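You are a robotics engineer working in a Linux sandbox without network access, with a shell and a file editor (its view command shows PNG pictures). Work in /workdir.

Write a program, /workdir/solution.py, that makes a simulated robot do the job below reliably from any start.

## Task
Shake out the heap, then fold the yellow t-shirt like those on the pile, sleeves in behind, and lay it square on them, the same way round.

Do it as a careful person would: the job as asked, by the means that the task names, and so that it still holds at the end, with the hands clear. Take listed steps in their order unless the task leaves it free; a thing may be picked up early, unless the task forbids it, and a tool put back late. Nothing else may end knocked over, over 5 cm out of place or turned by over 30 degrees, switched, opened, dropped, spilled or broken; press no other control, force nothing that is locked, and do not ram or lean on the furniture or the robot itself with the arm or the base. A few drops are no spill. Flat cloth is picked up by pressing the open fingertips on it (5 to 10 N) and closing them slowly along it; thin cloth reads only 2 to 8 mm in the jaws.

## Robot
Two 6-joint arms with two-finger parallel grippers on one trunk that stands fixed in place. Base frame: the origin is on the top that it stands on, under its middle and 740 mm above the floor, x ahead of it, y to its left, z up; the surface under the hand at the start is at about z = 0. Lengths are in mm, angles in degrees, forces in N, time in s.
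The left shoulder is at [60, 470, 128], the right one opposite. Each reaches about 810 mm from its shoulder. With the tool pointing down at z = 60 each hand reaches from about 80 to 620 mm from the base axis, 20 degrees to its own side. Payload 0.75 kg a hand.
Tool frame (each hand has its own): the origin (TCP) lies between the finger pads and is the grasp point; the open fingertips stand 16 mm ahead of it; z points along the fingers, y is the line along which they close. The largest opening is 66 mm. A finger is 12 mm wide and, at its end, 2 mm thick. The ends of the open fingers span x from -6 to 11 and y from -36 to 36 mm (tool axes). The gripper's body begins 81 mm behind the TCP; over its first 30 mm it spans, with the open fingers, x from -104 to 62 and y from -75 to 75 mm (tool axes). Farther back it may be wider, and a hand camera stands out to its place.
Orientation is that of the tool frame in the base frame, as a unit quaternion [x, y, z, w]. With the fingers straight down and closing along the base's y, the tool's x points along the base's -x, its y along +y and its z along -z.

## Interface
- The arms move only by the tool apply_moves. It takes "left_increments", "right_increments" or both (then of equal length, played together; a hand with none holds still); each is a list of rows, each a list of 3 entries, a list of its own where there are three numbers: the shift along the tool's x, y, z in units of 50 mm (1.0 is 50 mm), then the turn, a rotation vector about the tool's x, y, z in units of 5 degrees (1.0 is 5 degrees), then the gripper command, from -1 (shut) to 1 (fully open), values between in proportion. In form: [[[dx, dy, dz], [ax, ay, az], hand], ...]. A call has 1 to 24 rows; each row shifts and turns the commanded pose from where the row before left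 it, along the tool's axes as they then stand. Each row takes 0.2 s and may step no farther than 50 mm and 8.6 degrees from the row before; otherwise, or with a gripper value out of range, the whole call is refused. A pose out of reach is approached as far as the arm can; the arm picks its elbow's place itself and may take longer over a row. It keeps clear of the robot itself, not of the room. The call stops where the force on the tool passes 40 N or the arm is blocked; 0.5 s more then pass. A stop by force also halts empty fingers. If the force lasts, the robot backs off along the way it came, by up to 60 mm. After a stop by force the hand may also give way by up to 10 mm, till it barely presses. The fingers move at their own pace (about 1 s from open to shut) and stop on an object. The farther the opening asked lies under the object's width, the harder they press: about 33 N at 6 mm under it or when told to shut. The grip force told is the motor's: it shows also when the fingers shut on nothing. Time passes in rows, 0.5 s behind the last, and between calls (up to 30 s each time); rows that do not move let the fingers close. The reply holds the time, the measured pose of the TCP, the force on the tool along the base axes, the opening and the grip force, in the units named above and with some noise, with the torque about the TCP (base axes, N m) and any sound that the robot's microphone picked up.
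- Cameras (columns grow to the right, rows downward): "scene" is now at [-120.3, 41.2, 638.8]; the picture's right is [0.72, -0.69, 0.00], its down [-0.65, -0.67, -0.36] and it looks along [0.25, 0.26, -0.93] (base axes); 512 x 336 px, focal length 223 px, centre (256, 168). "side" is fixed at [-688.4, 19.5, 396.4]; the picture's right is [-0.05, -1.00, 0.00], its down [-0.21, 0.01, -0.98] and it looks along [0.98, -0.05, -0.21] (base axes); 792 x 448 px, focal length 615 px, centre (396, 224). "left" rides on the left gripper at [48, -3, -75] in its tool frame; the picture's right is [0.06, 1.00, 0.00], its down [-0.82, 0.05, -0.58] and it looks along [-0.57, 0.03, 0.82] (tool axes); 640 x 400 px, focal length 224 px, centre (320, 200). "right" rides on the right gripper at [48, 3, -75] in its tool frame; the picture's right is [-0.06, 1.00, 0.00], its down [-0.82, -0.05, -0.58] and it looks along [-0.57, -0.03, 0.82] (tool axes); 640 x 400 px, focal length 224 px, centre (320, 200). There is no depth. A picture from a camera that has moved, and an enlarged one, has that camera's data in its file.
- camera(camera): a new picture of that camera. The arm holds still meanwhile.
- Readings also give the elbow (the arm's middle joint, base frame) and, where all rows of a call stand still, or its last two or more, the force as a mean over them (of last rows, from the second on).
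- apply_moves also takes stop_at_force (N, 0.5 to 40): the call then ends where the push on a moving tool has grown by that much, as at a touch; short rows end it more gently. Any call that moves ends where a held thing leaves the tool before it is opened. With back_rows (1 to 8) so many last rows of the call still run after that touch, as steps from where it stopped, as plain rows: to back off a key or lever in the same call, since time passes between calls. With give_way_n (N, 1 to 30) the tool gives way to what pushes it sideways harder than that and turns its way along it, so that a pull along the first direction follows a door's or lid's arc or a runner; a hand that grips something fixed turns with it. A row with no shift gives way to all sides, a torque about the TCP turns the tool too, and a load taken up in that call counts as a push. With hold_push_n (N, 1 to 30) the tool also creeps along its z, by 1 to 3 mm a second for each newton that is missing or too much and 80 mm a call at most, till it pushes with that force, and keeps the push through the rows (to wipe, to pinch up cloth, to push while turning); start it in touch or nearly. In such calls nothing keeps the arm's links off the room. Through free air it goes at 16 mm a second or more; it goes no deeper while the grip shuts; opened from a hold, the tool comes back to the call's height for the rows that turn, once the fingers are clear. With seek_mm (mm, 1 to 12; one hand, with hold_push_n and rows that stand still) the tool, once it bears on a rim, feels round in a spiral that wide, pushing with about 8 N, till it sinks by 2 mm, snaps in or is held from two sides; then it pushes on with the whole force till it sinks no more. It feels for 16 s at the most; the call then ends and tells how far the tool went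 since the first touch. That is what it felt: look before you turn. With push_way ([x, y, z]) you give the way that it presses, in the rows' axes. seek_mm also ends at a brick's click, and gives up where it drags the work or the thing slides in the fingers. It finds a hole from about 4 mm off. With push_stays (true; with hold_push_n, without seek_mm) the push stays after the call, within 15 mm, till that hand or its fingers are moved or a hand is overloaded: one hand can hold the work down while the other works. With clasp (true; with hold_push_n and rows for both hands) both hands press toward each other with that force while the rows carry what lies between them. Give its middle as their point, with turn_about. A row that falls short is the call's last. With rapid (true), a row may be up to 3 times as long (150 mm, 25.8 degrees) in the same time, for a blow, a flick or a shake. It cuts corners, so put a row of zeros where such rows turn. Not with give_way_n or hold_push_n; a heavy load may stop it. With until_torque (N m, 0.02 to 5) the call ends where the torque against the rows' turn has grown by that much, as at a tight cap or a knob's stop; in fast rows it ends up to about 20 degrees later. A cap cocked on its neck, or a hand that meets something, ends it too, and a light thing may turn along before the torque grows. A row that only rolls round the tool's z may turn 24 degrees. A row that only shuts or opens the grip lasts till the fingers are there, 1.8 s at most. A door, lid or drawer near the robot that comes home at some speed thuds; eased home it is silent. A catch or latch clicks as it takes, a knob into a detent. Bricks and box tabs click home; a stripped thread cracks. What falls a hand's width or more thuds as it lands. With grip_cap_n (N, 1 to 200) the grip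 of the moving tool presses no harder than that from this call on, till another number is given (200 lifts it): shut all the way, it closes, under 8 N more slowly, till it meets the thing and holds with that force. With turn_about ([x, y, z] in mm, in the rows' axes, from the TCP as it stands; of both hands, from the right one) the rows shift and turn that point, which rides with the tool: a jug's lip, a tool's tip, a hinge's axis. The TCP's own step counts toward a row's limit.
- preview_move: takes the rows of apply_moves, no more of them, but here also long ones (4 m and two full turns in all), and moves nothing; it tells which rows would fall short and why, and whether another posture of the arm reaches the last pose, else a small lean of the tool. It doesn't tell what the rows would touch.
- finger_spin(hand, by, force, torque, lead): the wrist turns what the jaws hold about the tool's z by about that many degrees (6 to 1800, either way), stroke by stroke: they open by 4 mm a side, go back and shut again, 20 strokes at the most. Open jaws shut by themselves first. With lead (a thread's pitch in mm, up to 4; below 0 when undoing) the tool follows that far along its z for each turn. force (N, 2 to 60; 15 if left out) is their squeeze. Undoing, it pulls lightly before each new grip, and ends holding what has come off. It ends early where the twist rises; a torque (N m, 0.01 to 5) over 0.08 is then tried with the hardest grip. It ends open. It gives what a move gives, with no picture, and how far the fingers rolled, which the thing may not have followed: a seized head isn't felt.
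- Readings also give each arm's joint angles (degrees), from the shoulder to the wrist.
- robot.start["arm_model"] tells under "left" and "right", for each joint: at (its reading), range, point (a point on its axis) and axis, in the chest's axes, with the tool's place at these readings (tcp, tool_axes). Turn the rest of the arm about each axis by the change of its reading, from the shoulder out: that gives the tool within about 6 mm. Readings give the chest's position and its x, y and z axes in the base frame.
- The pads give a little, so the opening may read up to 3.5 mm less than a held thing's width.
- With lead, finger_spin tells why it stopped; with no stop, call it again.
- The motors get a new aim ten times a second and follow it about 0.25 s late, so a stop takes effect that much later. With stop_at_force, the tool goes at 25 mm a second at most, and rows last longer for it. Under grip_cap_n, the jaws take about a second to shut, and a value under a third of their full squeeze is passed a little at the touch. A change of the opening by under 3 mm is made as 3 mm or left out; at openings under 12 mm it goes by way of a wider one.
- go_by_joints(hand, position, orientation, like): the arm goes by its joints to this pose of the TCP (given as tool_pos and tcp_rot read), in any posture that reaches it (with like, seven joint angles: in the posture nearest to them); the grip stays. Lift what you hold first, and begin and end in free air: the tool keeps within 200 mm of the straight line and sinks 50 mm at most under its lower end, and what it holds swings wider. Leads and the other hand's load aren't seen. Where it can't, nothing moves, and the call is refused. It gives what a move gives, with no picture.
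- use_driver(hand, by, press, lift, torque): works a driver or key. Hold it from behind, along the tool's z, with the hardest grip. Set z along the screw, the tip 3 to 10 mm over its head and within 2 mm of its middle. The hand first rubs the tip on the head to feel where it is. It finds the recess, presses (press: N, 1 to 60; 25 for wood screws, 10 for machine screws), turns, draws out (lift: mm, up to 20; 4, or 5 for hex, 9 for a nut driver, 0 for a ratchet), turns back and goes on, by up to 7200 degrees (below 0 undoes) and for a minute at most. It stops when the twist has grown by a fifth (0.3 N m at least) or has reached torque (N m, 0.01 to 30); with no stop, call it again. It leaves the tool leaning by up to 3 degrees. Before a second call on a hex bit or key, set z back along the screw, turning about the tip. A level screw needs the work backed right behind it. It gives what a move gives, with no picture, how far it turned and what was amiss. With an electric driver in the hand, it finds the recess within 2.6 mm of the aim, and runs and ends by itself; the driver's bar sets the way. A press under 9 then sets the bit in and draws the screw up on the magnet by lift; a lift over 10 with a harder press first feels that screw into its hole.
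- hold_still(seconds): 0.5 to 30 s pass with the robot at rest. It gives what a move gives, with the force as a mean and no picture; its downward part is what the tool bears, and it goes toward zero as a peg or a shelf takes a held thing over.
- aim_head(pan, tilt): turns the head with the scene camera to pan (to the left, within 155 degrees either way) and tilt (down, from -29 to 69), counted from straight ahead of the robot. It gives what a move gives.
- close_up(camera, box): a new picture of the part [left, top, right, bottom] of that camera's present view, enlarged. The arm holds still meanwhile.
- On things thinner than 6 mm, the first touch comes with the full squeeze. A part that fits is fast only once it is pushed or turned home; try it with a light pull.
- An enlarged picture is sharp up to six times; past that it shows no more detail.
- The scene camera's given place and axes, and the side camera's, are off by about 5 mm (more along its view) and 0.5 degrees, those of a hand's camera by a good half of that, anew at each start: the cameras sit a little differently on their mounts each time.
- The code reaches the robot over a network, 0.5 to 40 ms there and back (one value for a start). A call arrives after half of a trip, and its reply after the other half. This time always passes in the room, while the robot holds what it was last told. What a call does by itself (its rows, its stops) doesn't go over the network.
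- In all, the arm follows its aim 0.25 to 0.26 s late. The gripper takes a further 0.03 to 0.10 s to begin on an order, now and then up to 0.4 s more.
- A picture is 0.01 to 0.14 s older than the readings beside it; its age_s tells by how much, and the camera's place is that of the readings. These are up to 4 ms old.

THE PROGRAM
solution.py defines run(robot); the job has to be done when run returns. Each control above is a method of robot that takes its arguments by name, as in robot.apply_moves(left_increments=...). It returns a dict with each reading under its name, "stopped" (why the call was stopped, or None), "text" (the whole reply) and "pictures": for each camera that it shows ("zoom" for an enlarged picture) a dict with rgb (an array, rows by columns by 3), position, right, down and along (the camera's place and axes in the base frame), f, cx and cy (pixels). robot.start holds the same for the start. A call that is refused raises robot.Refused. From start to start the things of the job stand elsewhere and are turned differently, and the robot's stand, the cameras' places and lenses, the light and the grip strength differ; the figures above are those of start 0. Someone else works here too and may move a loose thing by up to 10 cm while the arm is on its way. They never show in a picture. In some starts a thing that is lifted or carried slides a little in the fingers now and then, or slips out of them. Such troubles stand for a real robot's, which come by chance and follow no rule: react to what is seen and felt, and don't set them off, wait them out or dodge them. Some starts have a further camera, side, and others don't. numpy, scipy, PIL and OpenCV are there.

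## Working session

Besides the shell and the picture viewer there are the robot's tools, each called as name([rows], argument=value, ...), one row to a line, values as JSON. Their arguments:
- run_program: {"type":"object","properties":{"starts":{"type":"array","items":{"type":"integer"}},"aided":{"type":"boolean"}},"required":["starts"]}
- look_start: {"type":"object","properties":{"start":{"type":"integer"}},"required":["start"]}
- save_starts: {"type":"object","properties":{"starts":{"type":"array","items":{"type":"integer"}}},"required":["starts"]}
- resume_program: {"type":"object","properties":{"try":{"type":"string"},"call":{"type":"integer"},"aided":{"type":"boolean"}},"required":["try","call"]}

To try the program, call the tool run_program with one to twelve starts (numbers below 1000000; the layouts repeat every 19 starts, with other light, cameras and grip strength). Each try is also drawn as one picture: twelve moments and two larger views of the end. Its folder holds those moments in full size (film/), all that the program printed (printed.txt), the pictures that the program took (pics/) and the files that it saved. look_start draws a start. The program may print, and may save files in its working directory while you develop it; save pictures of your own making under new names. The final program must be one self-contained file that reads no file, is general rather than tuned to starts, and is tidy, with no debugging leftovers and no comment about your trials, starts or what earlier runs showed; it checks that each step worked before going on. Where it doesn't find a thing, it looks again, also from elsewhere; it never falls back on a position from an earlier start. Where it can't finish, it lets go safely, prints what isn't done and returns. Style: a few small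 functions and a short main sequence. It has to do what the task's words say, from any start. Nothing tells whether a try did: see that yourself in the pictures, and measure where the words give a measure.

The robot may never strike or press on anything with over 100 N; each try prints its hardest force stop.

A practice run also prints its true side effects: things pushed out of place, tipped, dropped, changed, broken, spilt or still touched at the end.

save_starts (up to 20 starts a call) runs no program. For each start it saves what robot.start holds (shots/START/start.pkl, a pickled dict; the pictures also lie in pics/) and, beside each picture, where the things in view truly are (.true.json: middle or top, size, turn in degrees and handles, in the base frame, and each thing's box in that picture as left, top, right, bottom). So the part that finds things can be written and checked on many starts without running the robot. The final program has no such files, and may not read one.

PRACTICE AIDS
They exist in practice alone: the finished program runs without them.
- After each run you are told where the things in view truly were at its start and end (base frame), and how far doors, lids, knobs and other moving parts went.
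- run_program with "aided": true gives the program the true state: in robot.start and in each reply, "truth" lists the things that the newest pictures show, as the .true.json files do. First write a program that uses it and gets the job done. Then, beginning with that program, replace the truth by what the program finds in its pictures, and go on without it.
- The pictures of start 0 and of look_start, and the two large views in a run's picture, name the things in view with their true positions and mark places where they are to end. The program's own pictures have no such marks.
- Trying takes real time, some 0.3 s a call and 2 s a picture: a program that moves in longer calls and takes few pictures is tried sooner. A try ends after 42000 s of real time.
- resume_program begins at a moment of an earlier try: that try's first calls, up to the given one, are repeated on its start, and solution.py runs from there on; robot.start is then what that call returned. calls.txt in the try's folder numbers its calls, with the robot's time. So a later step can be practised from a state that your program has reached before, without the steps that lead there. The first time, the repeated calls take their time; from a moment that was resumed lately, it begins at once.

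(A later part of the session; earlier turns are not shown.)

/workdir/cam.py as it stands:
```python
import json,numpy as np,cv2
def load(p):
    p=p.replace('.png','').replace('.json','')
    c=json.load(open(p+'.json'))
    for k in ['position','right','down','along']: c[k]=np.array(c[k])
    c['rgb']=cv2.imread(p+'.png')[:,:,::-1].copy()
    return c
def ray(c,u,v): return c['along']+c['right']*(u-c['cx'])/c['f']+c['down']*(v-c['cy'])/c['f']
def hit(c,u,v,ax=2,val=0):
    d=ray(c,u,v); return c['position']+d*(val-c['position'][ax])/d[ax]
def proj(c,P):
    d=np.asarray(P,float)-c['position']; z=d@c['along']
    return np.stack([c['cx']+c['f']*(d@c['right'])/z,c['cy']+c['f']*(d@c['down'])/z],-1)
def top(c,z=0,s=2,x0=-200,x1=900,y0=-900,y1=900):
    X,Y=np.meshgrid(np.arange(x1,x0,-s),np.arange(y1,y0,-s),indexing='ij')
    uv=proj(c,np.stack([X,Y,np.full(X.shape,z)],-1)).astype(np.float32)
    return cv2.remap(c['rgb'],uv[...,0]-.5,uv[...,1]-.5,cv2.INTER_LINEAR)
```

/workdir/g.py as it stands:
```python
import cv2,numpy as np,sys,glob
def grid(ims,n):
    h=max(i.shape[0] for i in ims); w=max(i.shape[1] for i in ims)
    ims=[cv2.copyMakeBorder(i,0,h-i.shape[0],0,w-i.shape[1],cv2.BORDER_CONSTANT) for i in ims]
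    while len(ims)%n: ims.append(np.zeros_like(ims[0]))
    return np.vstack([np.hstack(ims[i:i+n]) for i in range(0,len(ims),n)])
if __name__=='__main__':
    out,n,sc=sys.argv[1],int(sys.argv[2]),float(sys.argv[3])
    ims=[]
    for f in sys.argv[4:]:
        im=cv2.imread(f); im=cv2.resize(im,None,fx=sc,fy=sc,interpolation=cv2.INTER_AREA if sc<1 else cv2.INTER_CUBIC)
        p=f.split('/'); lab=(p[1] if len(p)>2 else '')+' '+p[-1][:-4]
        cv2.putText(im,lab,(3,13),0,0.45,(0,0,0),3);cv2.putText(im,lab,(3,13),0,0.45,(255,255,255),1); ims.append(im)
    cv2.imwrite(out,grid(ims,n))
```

View /workdir/v/j055.png

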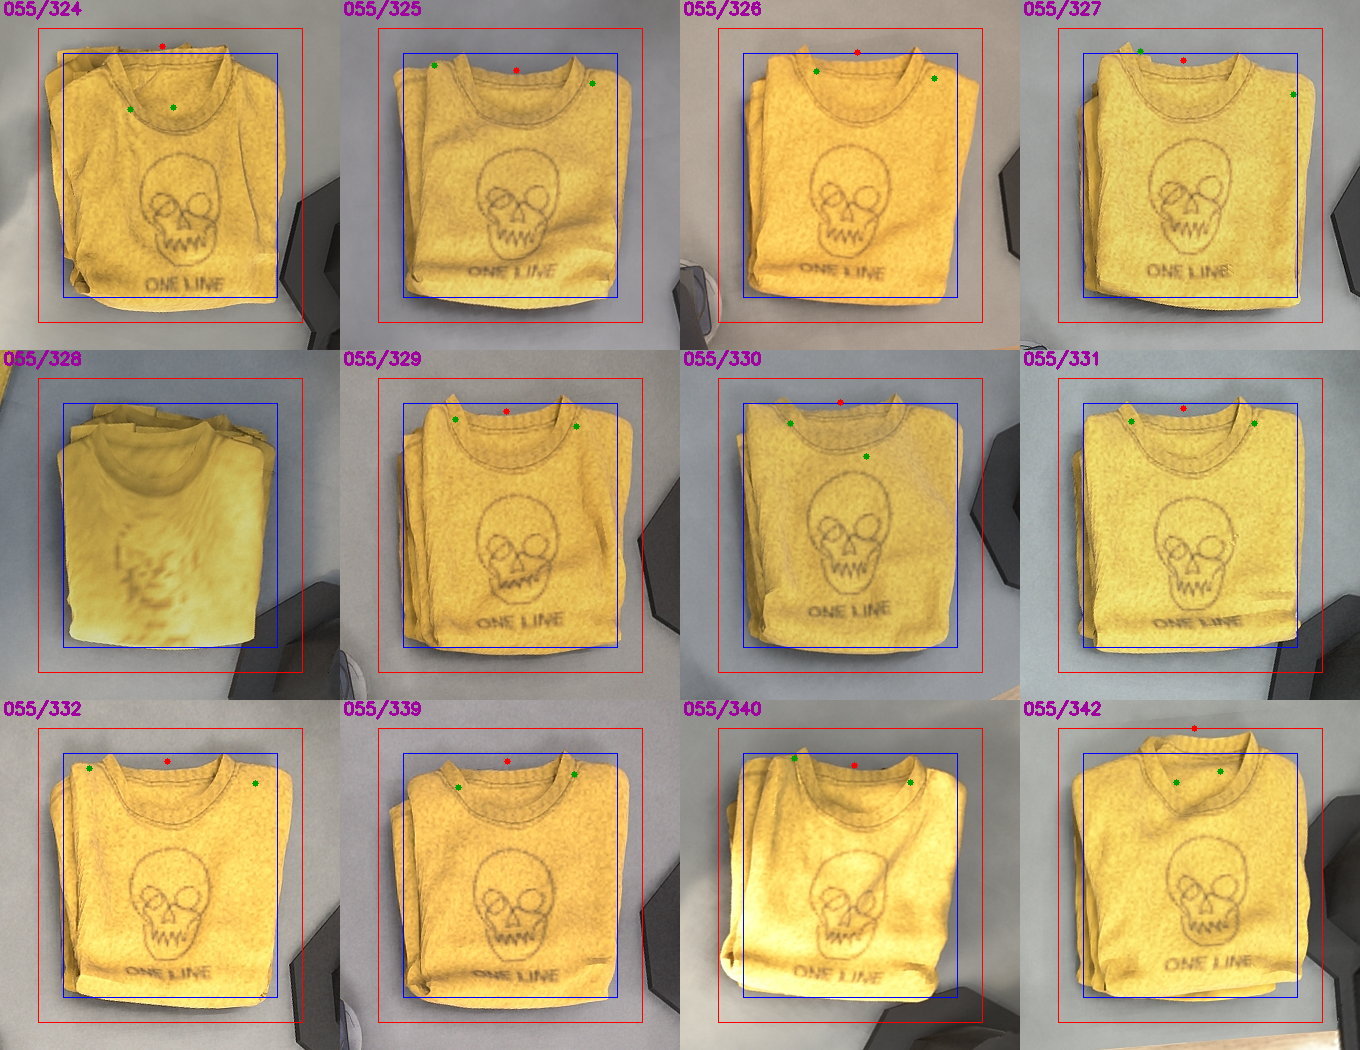

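View /workdir/v/a.png

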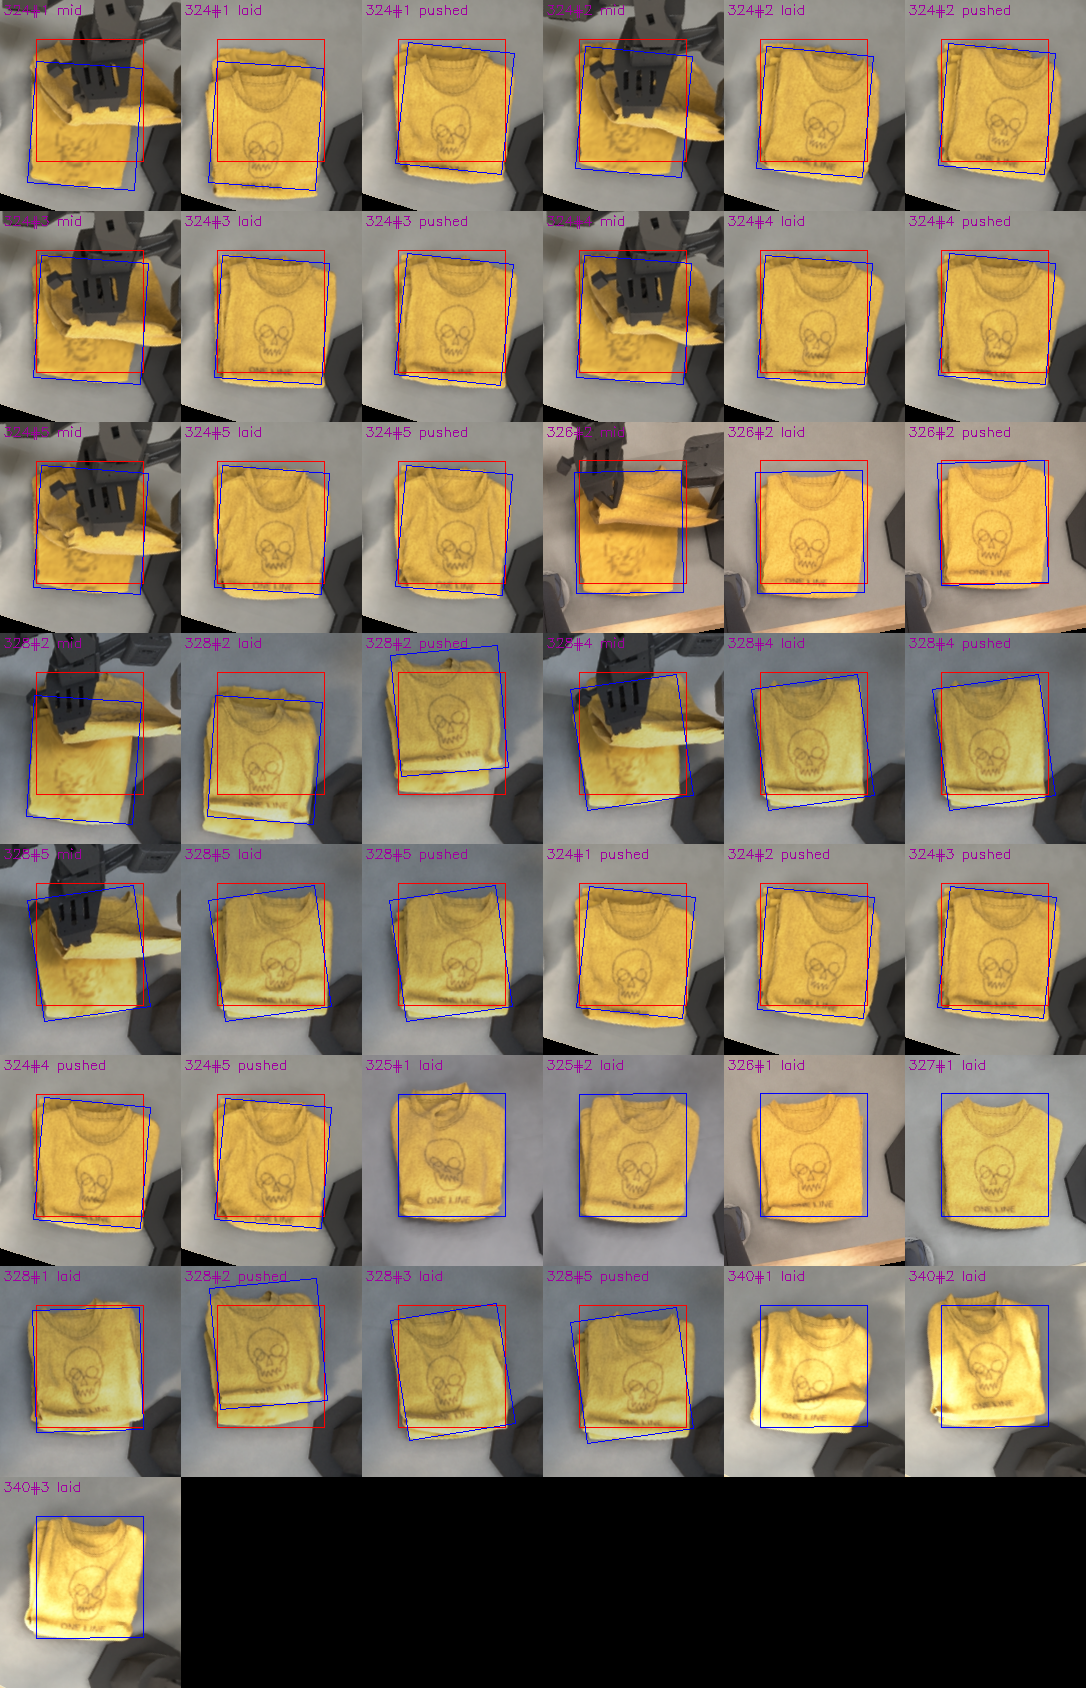

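```bash
cd /workdir && ls && wc -l solution.py && cmp solution.py final.py && echo same && ls src_055 2>/dev/null
```

```text
__pycache__
at.py
at052.pkl
at055.pkl
b.sh
bs.py
cam.py
chk.py
chk2.py
chk3.py
desync.py
e.py
e0.py
e1.py
e2.py
e3.py
e_whole.py
ed.py
ev.py
final.py
fitcheck.py
fl.py
fl2.py
flow.sh
g.py
hem.py
holds.py
ink.pkl
inkt.py
inkv.py
jt.py
lays.py
lk.py
log.txt
m.sh
mock.py
mock2.py
mock3.py
nf.py
old
op.py
pax.py
pics
piles.py
pm.py
r.sh
r2.sh
rg.py
rp.py
rp2.py
runs
set.sh
sh.py
shots
sk.py
sl.py
sm.pkl
sm.py
sm2.py
solution.py
src
src_046
src_049
src_050
src_051
src_052
src_055
st.py
start0
sw.py
t051.py
t052.py
t055.py
t1.py
tk.py
tn.py
tr.py
v
v.py
v.sh
1012 solution.py
same
a_motion.py
b_vision.py
c_hands.py
d_task.py
dbg.py
old_a_motion.txt
```

```bash
cd /workdir && cat src/d_task.py
```

```text
def calibrate(arms, eyes):
    """Touches the bare table with both hands and shifts the camera so that it sees them where they are read."""
    arms.park()
    eyes.look()
    cloth = GRID[eyes.cloth]
    for x in (450, 500, 400, 300, 200):
        spots = {"left": Spot(np.array([x, 200.0]), toward(-90)), "right": Spot(np.array([x, 20.0]), toward(90))}
        if all((np.linalg.norm(cloth - spot.place, axis=1) > 70).all() for spot in spots.values()):
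            break
    else:
        return
    arms.grip.update({h: SHUT for h in HANDS})
    touch_down(arms, {h: spots[h].place for h in HANDS}, {h: pinch_axes(h, spots[h], 25) for h in HANDS})
    errors = {}
    for hand in HANDS:
        tip, axes = arms.pose(hand)
        tip = at(tip + 2.5 * axes[:, 0], 0)
        seen = fingertip_in(eyes.close_up(tip[0] + [-90, 90], tip[1] + [-80, 80]), tip, axes)
        if seen is not None and np.linalg.norm(tip - seen) < 28:
            errors[hand] = tip - seen
    if errors:
        eyes.offset = np.mean(list(errors.values()), axis=0)
        arms.misread.update({h: (error - eyes.offset)[:2] for h, error in errors.items()})
    arms.by(HANDS, 80 * UP)


def survey(arms, eyes):
    """Clears the view and looks at the table, from other sides too if the pile or the shirt does not show."""
    arms.park()
    for pan in (0, -20, 20, 0):
        if pan != eyes.pan:
            eyes.turn_to(pan)
        eyes.look()
        eyes.find_pile()
        if eyes.pile and blobs(eyes.cloth & ~eyes.pile_area):
            break
    return GRID[eyes.shirt()]


def farthest_corner(points, origin):
    """The spot at the corner farthest from `origin` that the left hand can pinch."""
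    rest = points
    while len(rest):
        corner = rest[np.argmax(np.linalg.norm(rest - origin, axis=1))]
        spot = spot_at(points, corner)
        if pinch_axes("left", spot) is not None:
            return spot
        rest = rest[np.linalg.norm(rest - corner, axis=1) > 90]
    raise Mishap("the shirt lies out of reach")


def trail_out(arms, eyes):
    """Shakes the shirt from the left hand and trails it out over the table. Gives the spot at its far end."""
    arms.by(["left"], 90 * UP).reach({"left": (200, 90, 630), "right": PARK["right"]}, 30)
    shake(arms, ["left"]).reach({"left": (140, 30, 540)}, 30).reach({"left": at(TRAIL_END, 35)}).run()
    eyes.look()
    return farthest_corner(GRID[eyes.shirt()], TRAIL_END)


def regrasp(arms, spot):
    """The left hand lets go and pinches the shirt at the spot."""
    pinch(release(arms, ["left"], 0.6), {"left": spot}, 0.4)


def pick_up(arms, eyes):
    """Takes the shirt in the left hand, a heap by its top and anything flatter by a corner, and then by its far end."""
    points = survey(arms, eyes)
    if np.linalg.norm(points - points.mean(0), axis=1).max() < 170:
        arms.grip["left"] = OPEN
        arms.reach({"left": at(eyes.raised(points.mean(0), 60.0), 175)}).by(["left"], -110 * UP).run()
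        shut(arms, ["left"])
        if not arms.holding():
            release(arms, ["left"]).by(["left"], 70 * UP)
            points = survey(arms, eyes)
    if not arms.holding():
        pinch(arms, {"left": farthest_corner(points, FAR_AHEAD)}, 0.5)
    regrasp(arms, trail_out(arms, eyes))


def take_by_ends(arms, eyes):
    """Trails the shirt out until it hangs at full length from the left hand; the right hand takes its far end."""
    for _ in range(4):
        spot = trail_out(arms, eyes)
        if np.linalg.norm(spot.place - TRAIL_END) > 445 and pinch_axes("right", spot) is not None:
            return pinch(arms, {"right": spot}, 0.4)
        regrasp(arms, spot)
    raise Mishap("the shirt does not hang out to its length")


def drape(arms):
    """Spreads the shirt between the hands, shakes it and draws it away from the robot over the table."""
    span = arms.span() + 8
    z, left, angle = (445, (168, 315), 84) if span > 400 else (510, (200, 260), 90)
    arms.by(HANDS, 60 * UP).reach(pair((270, 130), 90, z, span))
    shake(arms, HANDS).reach(pair(left - toward(angle) * span / 2, angle, z - 5, span))
    arms.reach(pair((535, 145), 90, 35, span), 20).reach(pair((635, 135), 90, 30, span), 38).run()


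def next_hold(arms, eyes):
    """The spots of the draped shirt that the hands should change to: none if they have its hem, None if no change helps."""
    eyes.look()
    cloth = eyes.shirt()
    points, tips = GRID[cloth], {h: arms.tip(h)[:2] + (10, 0) for h in HANDS}
    overlap, corners = fit_draped(cloth, tips["left"], tips["right"])
    if overlap < 0.86:
        return None
    hem, cuffs = sorted(corners[:2], key=lambda c: -c.place[1]), sorted(corners[2:], key=lambda c: c.free)
    on_hem, on_cuff = ([h for h in HANDS if any(np.linalg.norm(c.place - tips[h]) < 85 for c in kind)] for kind in (hem, cuffs))
    if len(on_hem) == 2:
        wanted = {}
    elif hem[0].free and hem[1].free:
        wanted = dict(zip(HANDS, hem))
    elif len(on_cuff) == 1 and cuffs[1].free:
        wanted = {OTHER[on_cuff[0]]: cuffs[1]}
    elif on_hem:
        wanted = {OTHER[on_hem[0]]: max(hem, key=lambda c: np.linalg.norm(c.place - tips[on_hem[0]]))}
    else:
        return None
    spots = {h: corner_near(points, corner.place, corner.way) for h, corner in wanted.items()}
    if any(spot is None or pinch_axes(h, spot) is None for h, spot in spots.items()):
        return None
    left, right = (spots[h].place if h in spots else tips[h] for h in HANDS)
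    return spots if left[1] - right[1] > 90 and np.linalg.norm(left - right) > 230 else None


def take_by_hem(arms, eyes):
    """From any hold with both hands, changes the hold until each hand has a corner of the hem."""
    tucks = 0
    for _ in range(9):
        drape(arms)
        spots = next_hold(arms, eyes)
        points = GRID[eyes.shirt()]
        if spots is None:
            release(arms, HANDS, 0.3).reach({"right": PARK["right"]})
            pinch(arms, {"left": farthest_corner(points, (1500, 700))}, 0.4)
            take_by_ends(arms, eyes)
        elif len(spots) == 2 and tucks < 2 and any(tucked_under(points, spot) for spot in spots.values()):
            tucks += 1
        else:
            if spots:
                pinch(release(arms, spots, 0.3), spots)
            if len(spots) != 1 and 250 < arms.span() < 370:
                return
    raise Mishap("the hem was not found")


def lay_out(arms):
    """Hangs the shirt by its hem and lays it flat, the collar away from the robot."""
    span = np.clip(arms.span() + 10, 310, 345)
    arms.by(HANDS, 60 * UP).reach(pair((340, 120), 90, 520, span), 50).reach(pair((610, 120), 90, 515, span), 90).run()
    arms.reach(pair((160, 126), 90, 35, span)).to(pair((100, 126), 90, 10, span)).run()
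    release(arms, HANDS)


def body_of(points):
    """The outline of the laid-out shirt along its centre line, and that line's t."""
    rough = Outline(points, 0.0)
    stations = rough.near + np.arange(30, 251, 20)
    middles = [rough.edges(s).mean() for s in stations]
    shape = Outline(points, math.degrees(math.atan(np.polyfit(stations, middles, 1)[0])))
    return shape, np.median([shape.edges(shape.near + s).mean() for s in range(30, 251, 20)])


def collar_of(shape, centre):
    """The t of the collar's middle, and by how much the far edge differs from the pattern's there."""
    ts = np.arange(-112.0, 113.0, 8.0)
    neckline = np.interp(abs(ts), HALF_PATTERN[:3:-1, 1], HALF_PATTERN[:3:-1, 0])
    fits = []
    for middle in centre + np.arange(-30.0, 31.0, 2.0):
        gaps = [shape.s[abs(shape.t - middle - t) < 3].max(initial=0) for t in ts] - neckline
        fits.append((abs(gaps - np.polyval(np.polyfit(ts, gaps, 1), ts)).mean(), middle))
    return min(fits)[::-1]


def lies_flat(shape, centre):
    """Whether the laid-out shirt has its full width and length, and its collar in the middle."""
    widths = [np.ptp(shape.edges(shape.near + s)) for s in range(50, 231, 20)]
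    collar, misfit = collar_of(shape, centre)
    return (322 < min(widths) and max(widths) < 385 and 452 < np.ptp(shape.ends(centre - 100)) < 505
            and abs(collar - centre) < 17 and misfit < 3.5)


def print_offset(eyes, shape, centre):
    """How far the chest print lies off the centre line; None if it does not show."""
    marks = GRID[ink(eyes.plan, eyes.shirt()) > 0.12]
    s, t = marks @ shape.along - shape.near, marks @ shape.across - centre
    inked = np.histogram2d(s, t, bins=(10, 6), range=((240, 400), (-48, 48)))[0] > 1
    if inked.mean() < 0.3:
        return None
    return abs(np.percentile(t[(s > 235) & (s < 400) & (abs(t) < 75)], [15, 85]).mean())


def lay_face_up(arms, eyes):
    """Shakes the shirt out and lays it down until it is smooth and face up. Gives its outline and centre line.

    Begun anew from its left hem corner, it shows the same face again; from its right cuff, the other."""
    for _ in range(4):
        take_by_ends(arms, eyes)
        take_by_hem(arms, eyes)
        lay_out(arms)
        points = survey(arms, eyes)
        shape, centre = body_of(points)
        offset = print_offset(eyes, shape, centre)
        face_up = offset is not None
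        if face_up and offset < 15 and lies_flat(shape, centre):
            return shape, centre
        pinch(arms, {"left": farthest_corner(points, (1500, -1000) if face_up else (200, 1500))}, 0.4)
    raise Mishap("the shirt does not lie flat and face up")


def fold_sides_under(arms, eyes, shape, centre):
    """Lifts the shirt along its right fold line, so that this side hangs behind, and lays it over its own left side."""
    shoulder, hem = collar_of(shape, centre)[0] - 94, centre - 100
    pinch(arms, {"left": Spot(shape.place(shape.ends(shoulder)[1] - 18, shoulder), -shape.along),
                 "right": Spot(shape.place(shape.ends(hem)[0] + 13, hem), shape.along)})
    span, sweep = arms.span() + 6, np.array([244.0, 177.0])

    def line(ys, z):
        near = 615 - span
        return {"left": (near + math.sqrt(span**2 - (ys[0] - ys[1])**2), 15 + ys[0], z), "right": (near, 15 + ys[1], z + 8)}

    for tolerance in (11, 13, 18):
        arms.by(HANDS, 60 * UP).to(line(sweep - (243, 175), 385)).to(line(sweep, 205), step=30).run()
        for ys, z in (((145, 125), 145), ((92, 86), 75), ((32, 30), 24), ((0, 0), 10)):
            arms.to(line(ys, z), step=30)
        arms.run()
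        eyes.look()
        excess = np.ptp(Outline(GRID[eyes.shirt()], 0.0).edges(428)) - STRIP_WIDTH
        if abs(excess) < tolerance:
            return release(arms, HANDS, -0.3)
        sweep = np.clip(sweep - 2 * excess, (196, 150), (285, 215))
    raise Mishap("the sides did not fold to the pile's width")


def fold_onto_pile(arms, eyes):
    """Lifts the strip across its middle, its ends still on the table, and draws it onto the pile, the collar half on top."""
    strip = Outline(survey(arms, eyes))
    widths = [np.ptp(strip.edges(s)) for s in np.linspace(strip.near + 25, strip.far - 60, 14)]
    if not (465 < strip.length < 520 and 160 < min(widths) and max(widths) < 225):
        raise Mishap("the sides are not folded neatly")
    if eyes.pile is None:
        raise Mishap("the pile is not to be seen")
    fold = (strip.near + strip.far) / 2 - 5
    right, left = strip.edges(fold)
    pinch(arms, {"left": Spot(strip.place(fold + 3, left - 27) + arms.misread["left"], -strip.across),
                 "right": Spot(strip.place(fold - 3, right + 25) + arms.misread["right"], strip.across)},
          OPEN, least_lean=25, level=4.0)
    span, tilt = arms.span() + 6, (arms.tip("left") - arms.tip("right"))[2] / 2

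    def line(middle, angle, z):
        tips = pair(middle, angle + 90, z, span)
        return {"left": tips["left"] + tilt * UP, "right": tips["right"] - tilt * UP}

    for shift, z in ((25, 72), (120, 172), (165, 172), (-100, 160)):
        arms.to(line(strip.place(fold + shift, (right + left) / 2), strip.angle, z), step=35)
    pile, angle = eyes.target()
    # The trailing ends lag to the left, the more so the farther the pile is turned that way.
    way, aside = toward(angle), (13 + 0.15 * angle) * toward(angle - 90)
    arms.to(line(pile + 170 * way + 220 * toward(90 + min(angle, 0)), (strip.angle + angle) / 2, 172), step=35)
    arms.to(line(pile + 170 * way + aside + 12 * toward(angle - 90), angle, 168), step=35).run()
    clear_of_mast = {"left": turned(tool_axes(angle - 90), at(toward(130), 0), 35), "right": tool_axes(angle + 90, 5)}
    arms.carry([line(pile + shift * way + aside, angle, z) for shift, z in OVER_PILE], clear_of_mast)
    # The ends may have dragged the pile's top shirt along.
    eyes.pile_play = 45.0
    eyes.look()
    eyes.follow(eyes.pile_marks)
    pile, angle = eyes.target()
    arms.carry([line(pile + shift * toward(angle), angle, z) for shift, z in ONTO_PILE])
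    release(arms, HANDS, -0.1).by(HANDS, np.array([60.0, 0.0, 100.0])).park()
    eyes.look()


def push_back(arms, eyes):
    """If the pile's top shirt has been dragged, pushes it back to its place, with what lies on it.

    The fingers go along the line through its middle, so that it slides without turning; beside the mast, less aslant."""
    middle, way, left = eyes.for_arms(eyes.pile).middle, toward(eyes.home.angle), toward(eyes.home.angle + 90)
    back = eyes.home.middle - eyes.pile.middle - FOLDED_LENGTH / 2 * (way - toward(eyes.pile.angle))
    if back @ way < 15:
        return
    for slant in (0.35, 0.2, 0.1, 0.0):
        line = way + np.clip((back @ left) / (back @ way), -slant, slant) * left
        start, edge, goal = (middle + (shift - FOLDED_LENGTH / 2 - 11) * line for shift in (-40, 0, back @ way))
        axes = pinch_axes("right", Spot(start, way))
        if axes is not None and axes[2, 2] < -0.99:
            break
    if axes is None:
        return
    marks = eyes.marks()
    arms.grip["right"] = OPEN
    arms.reach({"right": at(middle, 190)}).to({"right": at(start, 150)}, {"right": axes}).to({"right": at(start, 50)}).run()
    arms.carry([{"right": at(place, 33)} for place in (start, edge, goal)])
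    arms.by(["right"], at(-30 * way, 0)).by(["right"], 130 * UP).reach({"right": at(middle, 190)}).park()
    eyes.look()
    eyes.follow(marks)


def fault_on_pile(arms, eyes):
    """What is amiss with the shirt as it lies on the pile, or None."""
    found = blobs(eyes.cloth)
    if len(found) != 1:
        return "the shirt did not stay on the pile"
    if np.linalg.norm(eyes.pile.middle - eyes.home.middle) > 45:
        return "the pile's top shirt is out of place"
    neck, clearness = collar_seam(eyes.on_pile(ink(eyes.plan, eyes.cloth)))
    if clearness < 0.016:
        return "the collar does not show"
    miss = neck - (FOLDED_LENGTH / 2, -4)
    eyes.miss = np.clip(eyes.miss + miss / 2, (-10, -24), (10, 24))
    tolerance = np.interp(arms.reply["time"], (AMPLE_TIME, 2 * AMPLE_TIME), (CLOSE_TOLERANCE, TOLERANCE))
    if abs(miss).max() > tolerance + 2:
        return "the collar is not in the middle of the far edge"
    if creases(eyes.on_pile(eyes.plan[..., 1]), neck) > 0.014 * tolerance / CLOSE_TOLERANCE:
        return "the shirt is not smooth"
    # Lower layers appear shifted toward the camera, which is nearer and farther left than the pile.
    beside = eyes.on_pile(found[0] & ~ndimage.binary_erosion(eyes.pile_area, iterations=2)) > 0.5
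    if (abs(PILE_S[beside.any(1)] + 3).max(initial=0) > FOLDED_LENGTH / 2 + 5 + tolerance
            or abs(PILE_T[beside.any(0)] - 2).max(initial=0) > FOLDED_WIDTH / 2 + tolerance):
        return "the shirt stands out beyond the pile's edges"
    cloth = eyes.on_pile(found[0]) > 0.5
    width = PILE_T[cloth[PILE_S > 75].any(0)].max(initial=0) - PILE_T[cloth.any(0)].min(initial=0)
    if width > FOLDED_WIDTH + 4 + tolerance or CELL * cloth.any(1).sum() > FOLDED_LENGTH + 10 + tolerance:
        return "the shirt is larger than those on the pile"
    return None


def take_back(arms, eyes):
    """Takes the shirt off the pile by its left shoulder, then by its right hem corner, then by its left cuff."""
    eyes.look()
    if eyes.pile is None or blobs(eyes.cloth & ~eyes.pile_area, 28000):
        return pick_up(arms, eyes)
    pile, angle = eyes.for_arms(eyes.pile)
    pinch(arms, {"left": Spot(pile + 103 * toward(angle + 39), -toward(angle + 39))}, 0.4, level=45.0)
    for _ in range(2):
        regrasp(arms, trail_out(arms, eyes))


def run(robot):
    arms, eyes = Arms(robot), Eyes(robot)
    folded = False
    for attempt in range(ATTEMPTS):
        try:
            if attempt == 0:
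                calibrate(arms, eyes)
            (take_back if folded else pick_up)(arms, eyes)
            folded = False
            fold_sides_under(arms, eyes, *lay_face_up(arms, eyes))
            folded = True
            fold_onto_pile(arms, eyes)
            push_back(arms, eyes)
            fault = fault_on_pile(arms, eyes)
        except (Mishap, robot.Refused) as mishap:
            fault = str(mishap)
            put_down(arms)
        if fault is None or arms.reply["time"] > TIME_FOR_ATTEMPTS:
            break
        print(f"This attempt failed: {fault}.")
    print("The shirt lies folded on the pile." if fault is None else f"Not done, it is not neatly folded on the pile: {fault}.")
```

```bash
cd /workdir && cat t055.py && cat jt.py && python3 jt.py 055 && ls runs | tail -15
```

```text
T={324:((97,-203),-73,(81,-211),-77,(118,-190),-75,(59,-207),(136,-158),(148,-199),(205,-175)),
325:((236,-209),-103,(236,-209),-103,(246,-212),-105,(217,-212),(360,-160),(307,-310),(336,-239)),
326:((105,-199),-101,(102,-193),-98,(120,-205),-103,(92,-198),(209,-174),(186,-290),(222,-217)),
327:((161,-214),-104,(160,-215),-105,(171,-216),-107,(147,-224),(292,-199),(211,-336),(272,-238)),
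328:((178,-237),-83,(158,-240),-75,(193,-245),-83,(351,91),(220,186),(274,-8),(504,110)),
329:((124,-218),-101,(123,-218),-101,(133,-222),-103,(110,-228),(237,-185),(207,-302),(235,-236)),
330:((134,-231),-116,(130,-229),-117,(144,-226),-118,(124,-226),(248,-222),(184,-275),(244,-276)),
331:((179,-234),-79,(179,-233),-79,(190,-221),-81,(172,-235),(269,-156),(291,-277),(292,-204)),
332:((183,-229),-95,(183,-229),-95,(192,-230),-97,(171,-230),(296,-158),(267,-322),(296,-236)),
339:((135,-215),-97,(135,-215),-97,(144,-218),-99,(121,-215),(228,-175),(227,-291),(248,-226)),
340:((188,-246),-62,(187,-246),-62,(188,-244),-62,(174,-240),(264,-142),(297,-256),(286,-199)),
342:((76,-247),-95,(76,-247),-95,(85,-249),-97,(77,-249),(169,-242),(176,-286),(222,-264))}
"""judge tidy runs: python3 jt.py RUN [starts]; needs tRUN.py with the truth"""
import sys,glob,importlib
from final import *
from g import grid
from cam import load
np.set_printoptions(precision=0,suppress=True,linewidth=200)
r=sys.argv[1]; T=importlib.import_module('t'+r).T; ims=[]
for s in [int(a) for a in sys.argv[2:]] or T:
    top0,y0,top1,y1,low,yl,ctr,h0,h1,neck=[np.array(v,float) for v in T[s]]
    fs=sorted(glob.glob(f'runs/{r}_start{s}/pics/*_zoom.png'),key=lambda f:int(f.split('/')[-1].split('_')[0]))
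    first=[load(f) for f in fs[:5]]; last=[load(f) for f in fs[-5:]]
    cam=first[0]['position']; cl=yellow(from_above(first,4)); off=np.zeros(2)
    for b in blobs(cl):
        f=as_pile(cam[:2]+(GRID[b]-cam[:2])*(cam[2]-32)/(cam[2]-4))
        if f and f[0][1]<-60: off=top0-f[0]; da=y0+90-f[1]
    F=np.array([toward(y1+90),toward(y1+180)]); rel=lambda q:F@(q-top1)
    S,Tt=np.meshgrid(np.arange(175,-175,-1.),np.arange(170,-170,-1.),indexing='ij'); P=top1+np.stack([S,Tt],-1)@F-off
    im=np.zeros(S.shape+(3,),np.uint8)
    for p in last:
        uv=(project(p,np.dstack([P,np.full(S.shape,50.)]))-.5).astype(np.float32)
        cv2.remap(np.ascontiguousarray(p['rgb'][...,::-1]),uv,None,cv2.INTER_CUBIC,im,cv2.BORDER_TRANSPARENT)
    px=lambda q:(int(170-q[1]),int(175-q[0]))
    cv2.rectangle(im,px((122,107)),px((-122,-107)),(255,0,0),1); cv2.rectangle(im,px((147,132)),px((-147,-132)),(0,0,255),1)
    for q,c in ((neck,(0,0,255)),(h0,(0,160,0)),(h1,(0,160,0))): cv2.circle(im,px(rel(q)),3,c,-1)
    print(s,'off',off,'%.0f'%da,'top moved',F@(top1-top0),y1-y0,'low',rel(low),'ctr',rel(ctr),'neck',rel(neck)-(122,0),'hem',rel(h0),rel(h1))
    cv2.putText(im,f'{r}/{s}',(3,14),0,.55,(160,0,160),2); ims.append(im)
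cv2.imwrite('v/a.png',grid(ims,min(len(ims),4)))
324 off [-1.  3.] -0 top moved [-17.  -4.] -4.0 low [41. 12.] ctr [-21.   9.] neck [7. 7.] hem [66. 39.] [68. -3.]
325 off [-4. -1.] -1 top moved [0. 0.] 0.0 low [10. -1.] ctr [-18.  -7.] neck [-18.  -7.] hem [110.  76.] [ 92. -82.]
326 off [-8.  4.] -0 top moved [-4.  6.] 3.0 low [19. -9.] ctr [-9. -6.] neck [ 0. -7.] hem [103.  34.] [ 97. -84.]
327 off [4. 3.] -0 top moved [-1. -1.] -1.0 low [11.  2.] ctr [-10. -12.] neck [-8.  7.] hem [123.  50.] [  81. -104.]
328 off [-7.  1.] -0 top moved [-20.   2.] 8.0 low [ 33. -14.] ctr [272. 270.] neck [303. 249.] hem [170. 395.] [172. 194.]
329 off [-7.  3.] -1 top moved [-1. -0.] 0.0 low [11. -2.] ctr [-11. -12.] neck [-9.  4.] hem [106.  54.] [ 98. -66.]
330 off [-9. -4.] -1 top moved [-4. -0.] -1.0 low [11.  9.] ctr [-7. -0.] neck [ 1. 10.] hem [102.  60.] [ 69. -16.]
331 off [ 2. -8.] -1 top moved [0. 1.] 0.0 low [13. 10.] ctr [-7. -1.] neck [-6.  7.] hem [103.  58.] [102. -65.]
332 off [-3. -2.] -1 top moved [0. 0.] 0.0 low [ 9. -0.] ctr [-12.  -2.] neck [-9.  3.] hem [106.  81.] [ 92. -85.]
339 off [-1.  5.] -1 top moved [0. 0.] 0.0 low [ 9. -2.] ctr [-14.  -2.] neck [-9.  3.] hem [87. 51.] [101. -64.]
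340 off [-4. -3.] 0 top moved [-1.  0.] 0.0 low [2. 1.] ctr [-9. 11.] neck [-13.  -5.] hem [117.  56.] [ 92. -60.]
342 off [-8.  6.] -1 top moved [0. 0.] 0.0 low [ 9. -1.] ctr [ 1. -2.] neck [25. -4.] hem [92. 13.] [103. -30.]
052_start323
053_start320
054_start320
055_start324
055_start325
055_start326
055_start327
055_start328
055_start329
055_start330
055_start331
055_start332
055_start339
055_start340
055_start342
```

View /workdir/v/a.png

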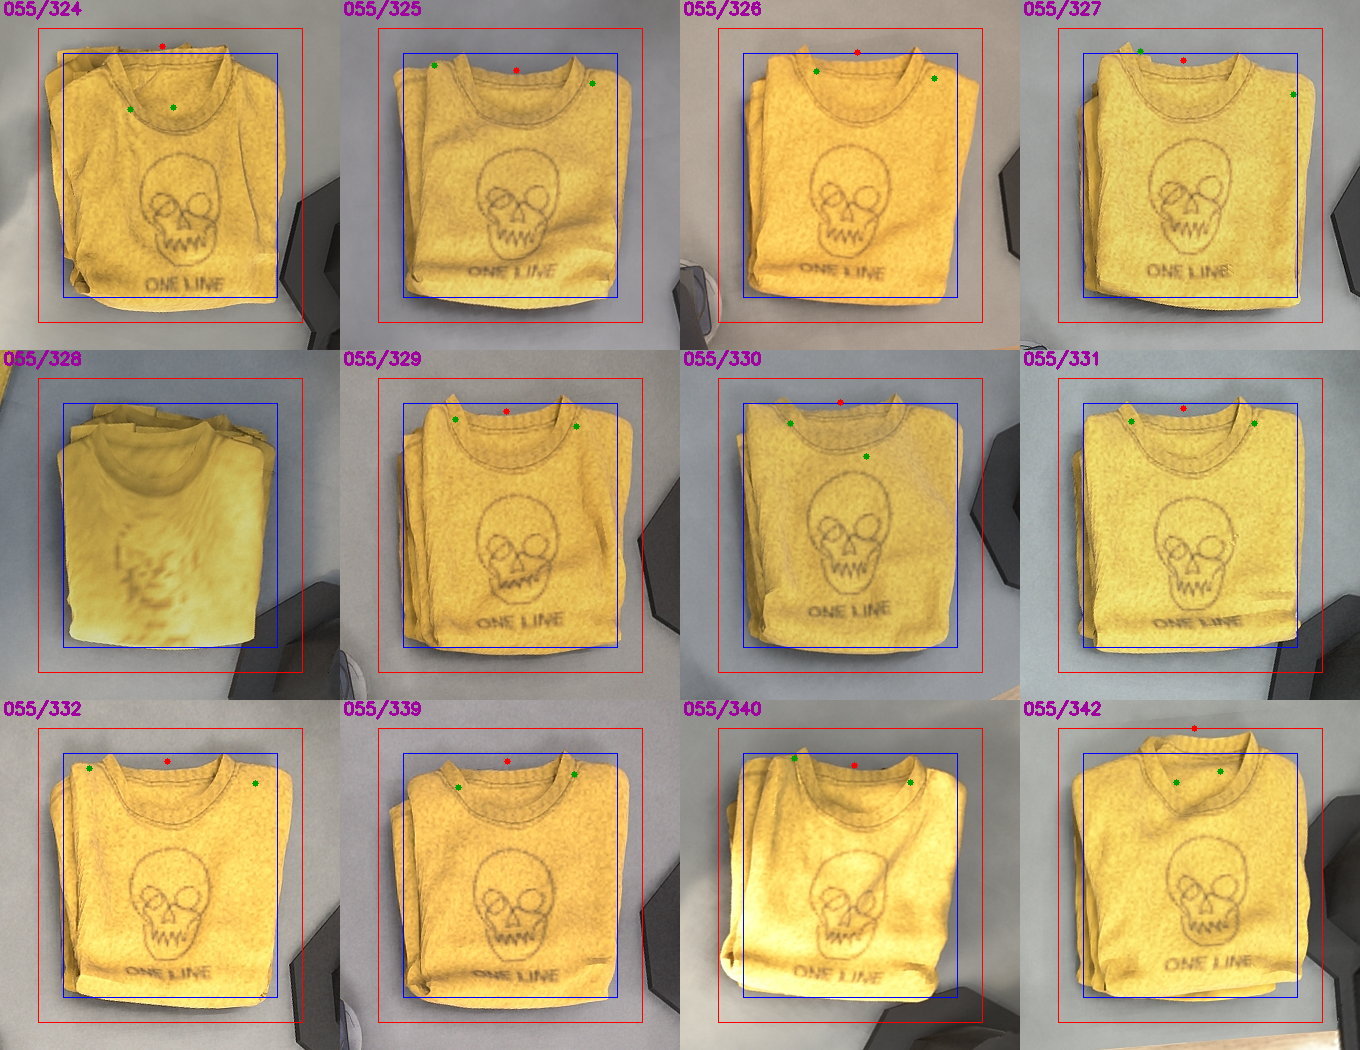

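```bash
cd /workdir && cat runs/055_start328/printed.txt; ls runs/055_start328; wc -l runs/055_start328/calls.txt; head -5 runs/055_start328/calls.txt | cut -c1-400; grep -n -i "stop\|refus\|short" runs/055_start328/calls.txt | cut -c1-300 | head -20
```

```text
This attempt failed: the collar is not in the middle of the far edge.
This attempt failed: the collar is not in the middle of the far edge.
This attempt failed: the collar is not in the middle of the far edge.
This attempt failed: stopped in row 12 (left hand): the force on the tool passed its limit at 40 N (the readings are from after the stop); the commanded pose is now the measured one.
This attempt failed: the way is out of reach.
This attempt failed: the way is out of reach.
Not done, it is not neatly folded on the pile: stopped in row 5 (left hand): the force on the tool passed its limit at 40 N (the readings are from after the stop); the commanded pose is now the measured one.
calls.txt
film
film.png
pics
printed.txt
solution.py
941 runs/055_start328/calls.txt
1 1.3 s aim_head
2 1.3 s camera
3 2.5 s apply_moves
4 3.2 s go_by_joints
5 3.9 s go_by_joints
```

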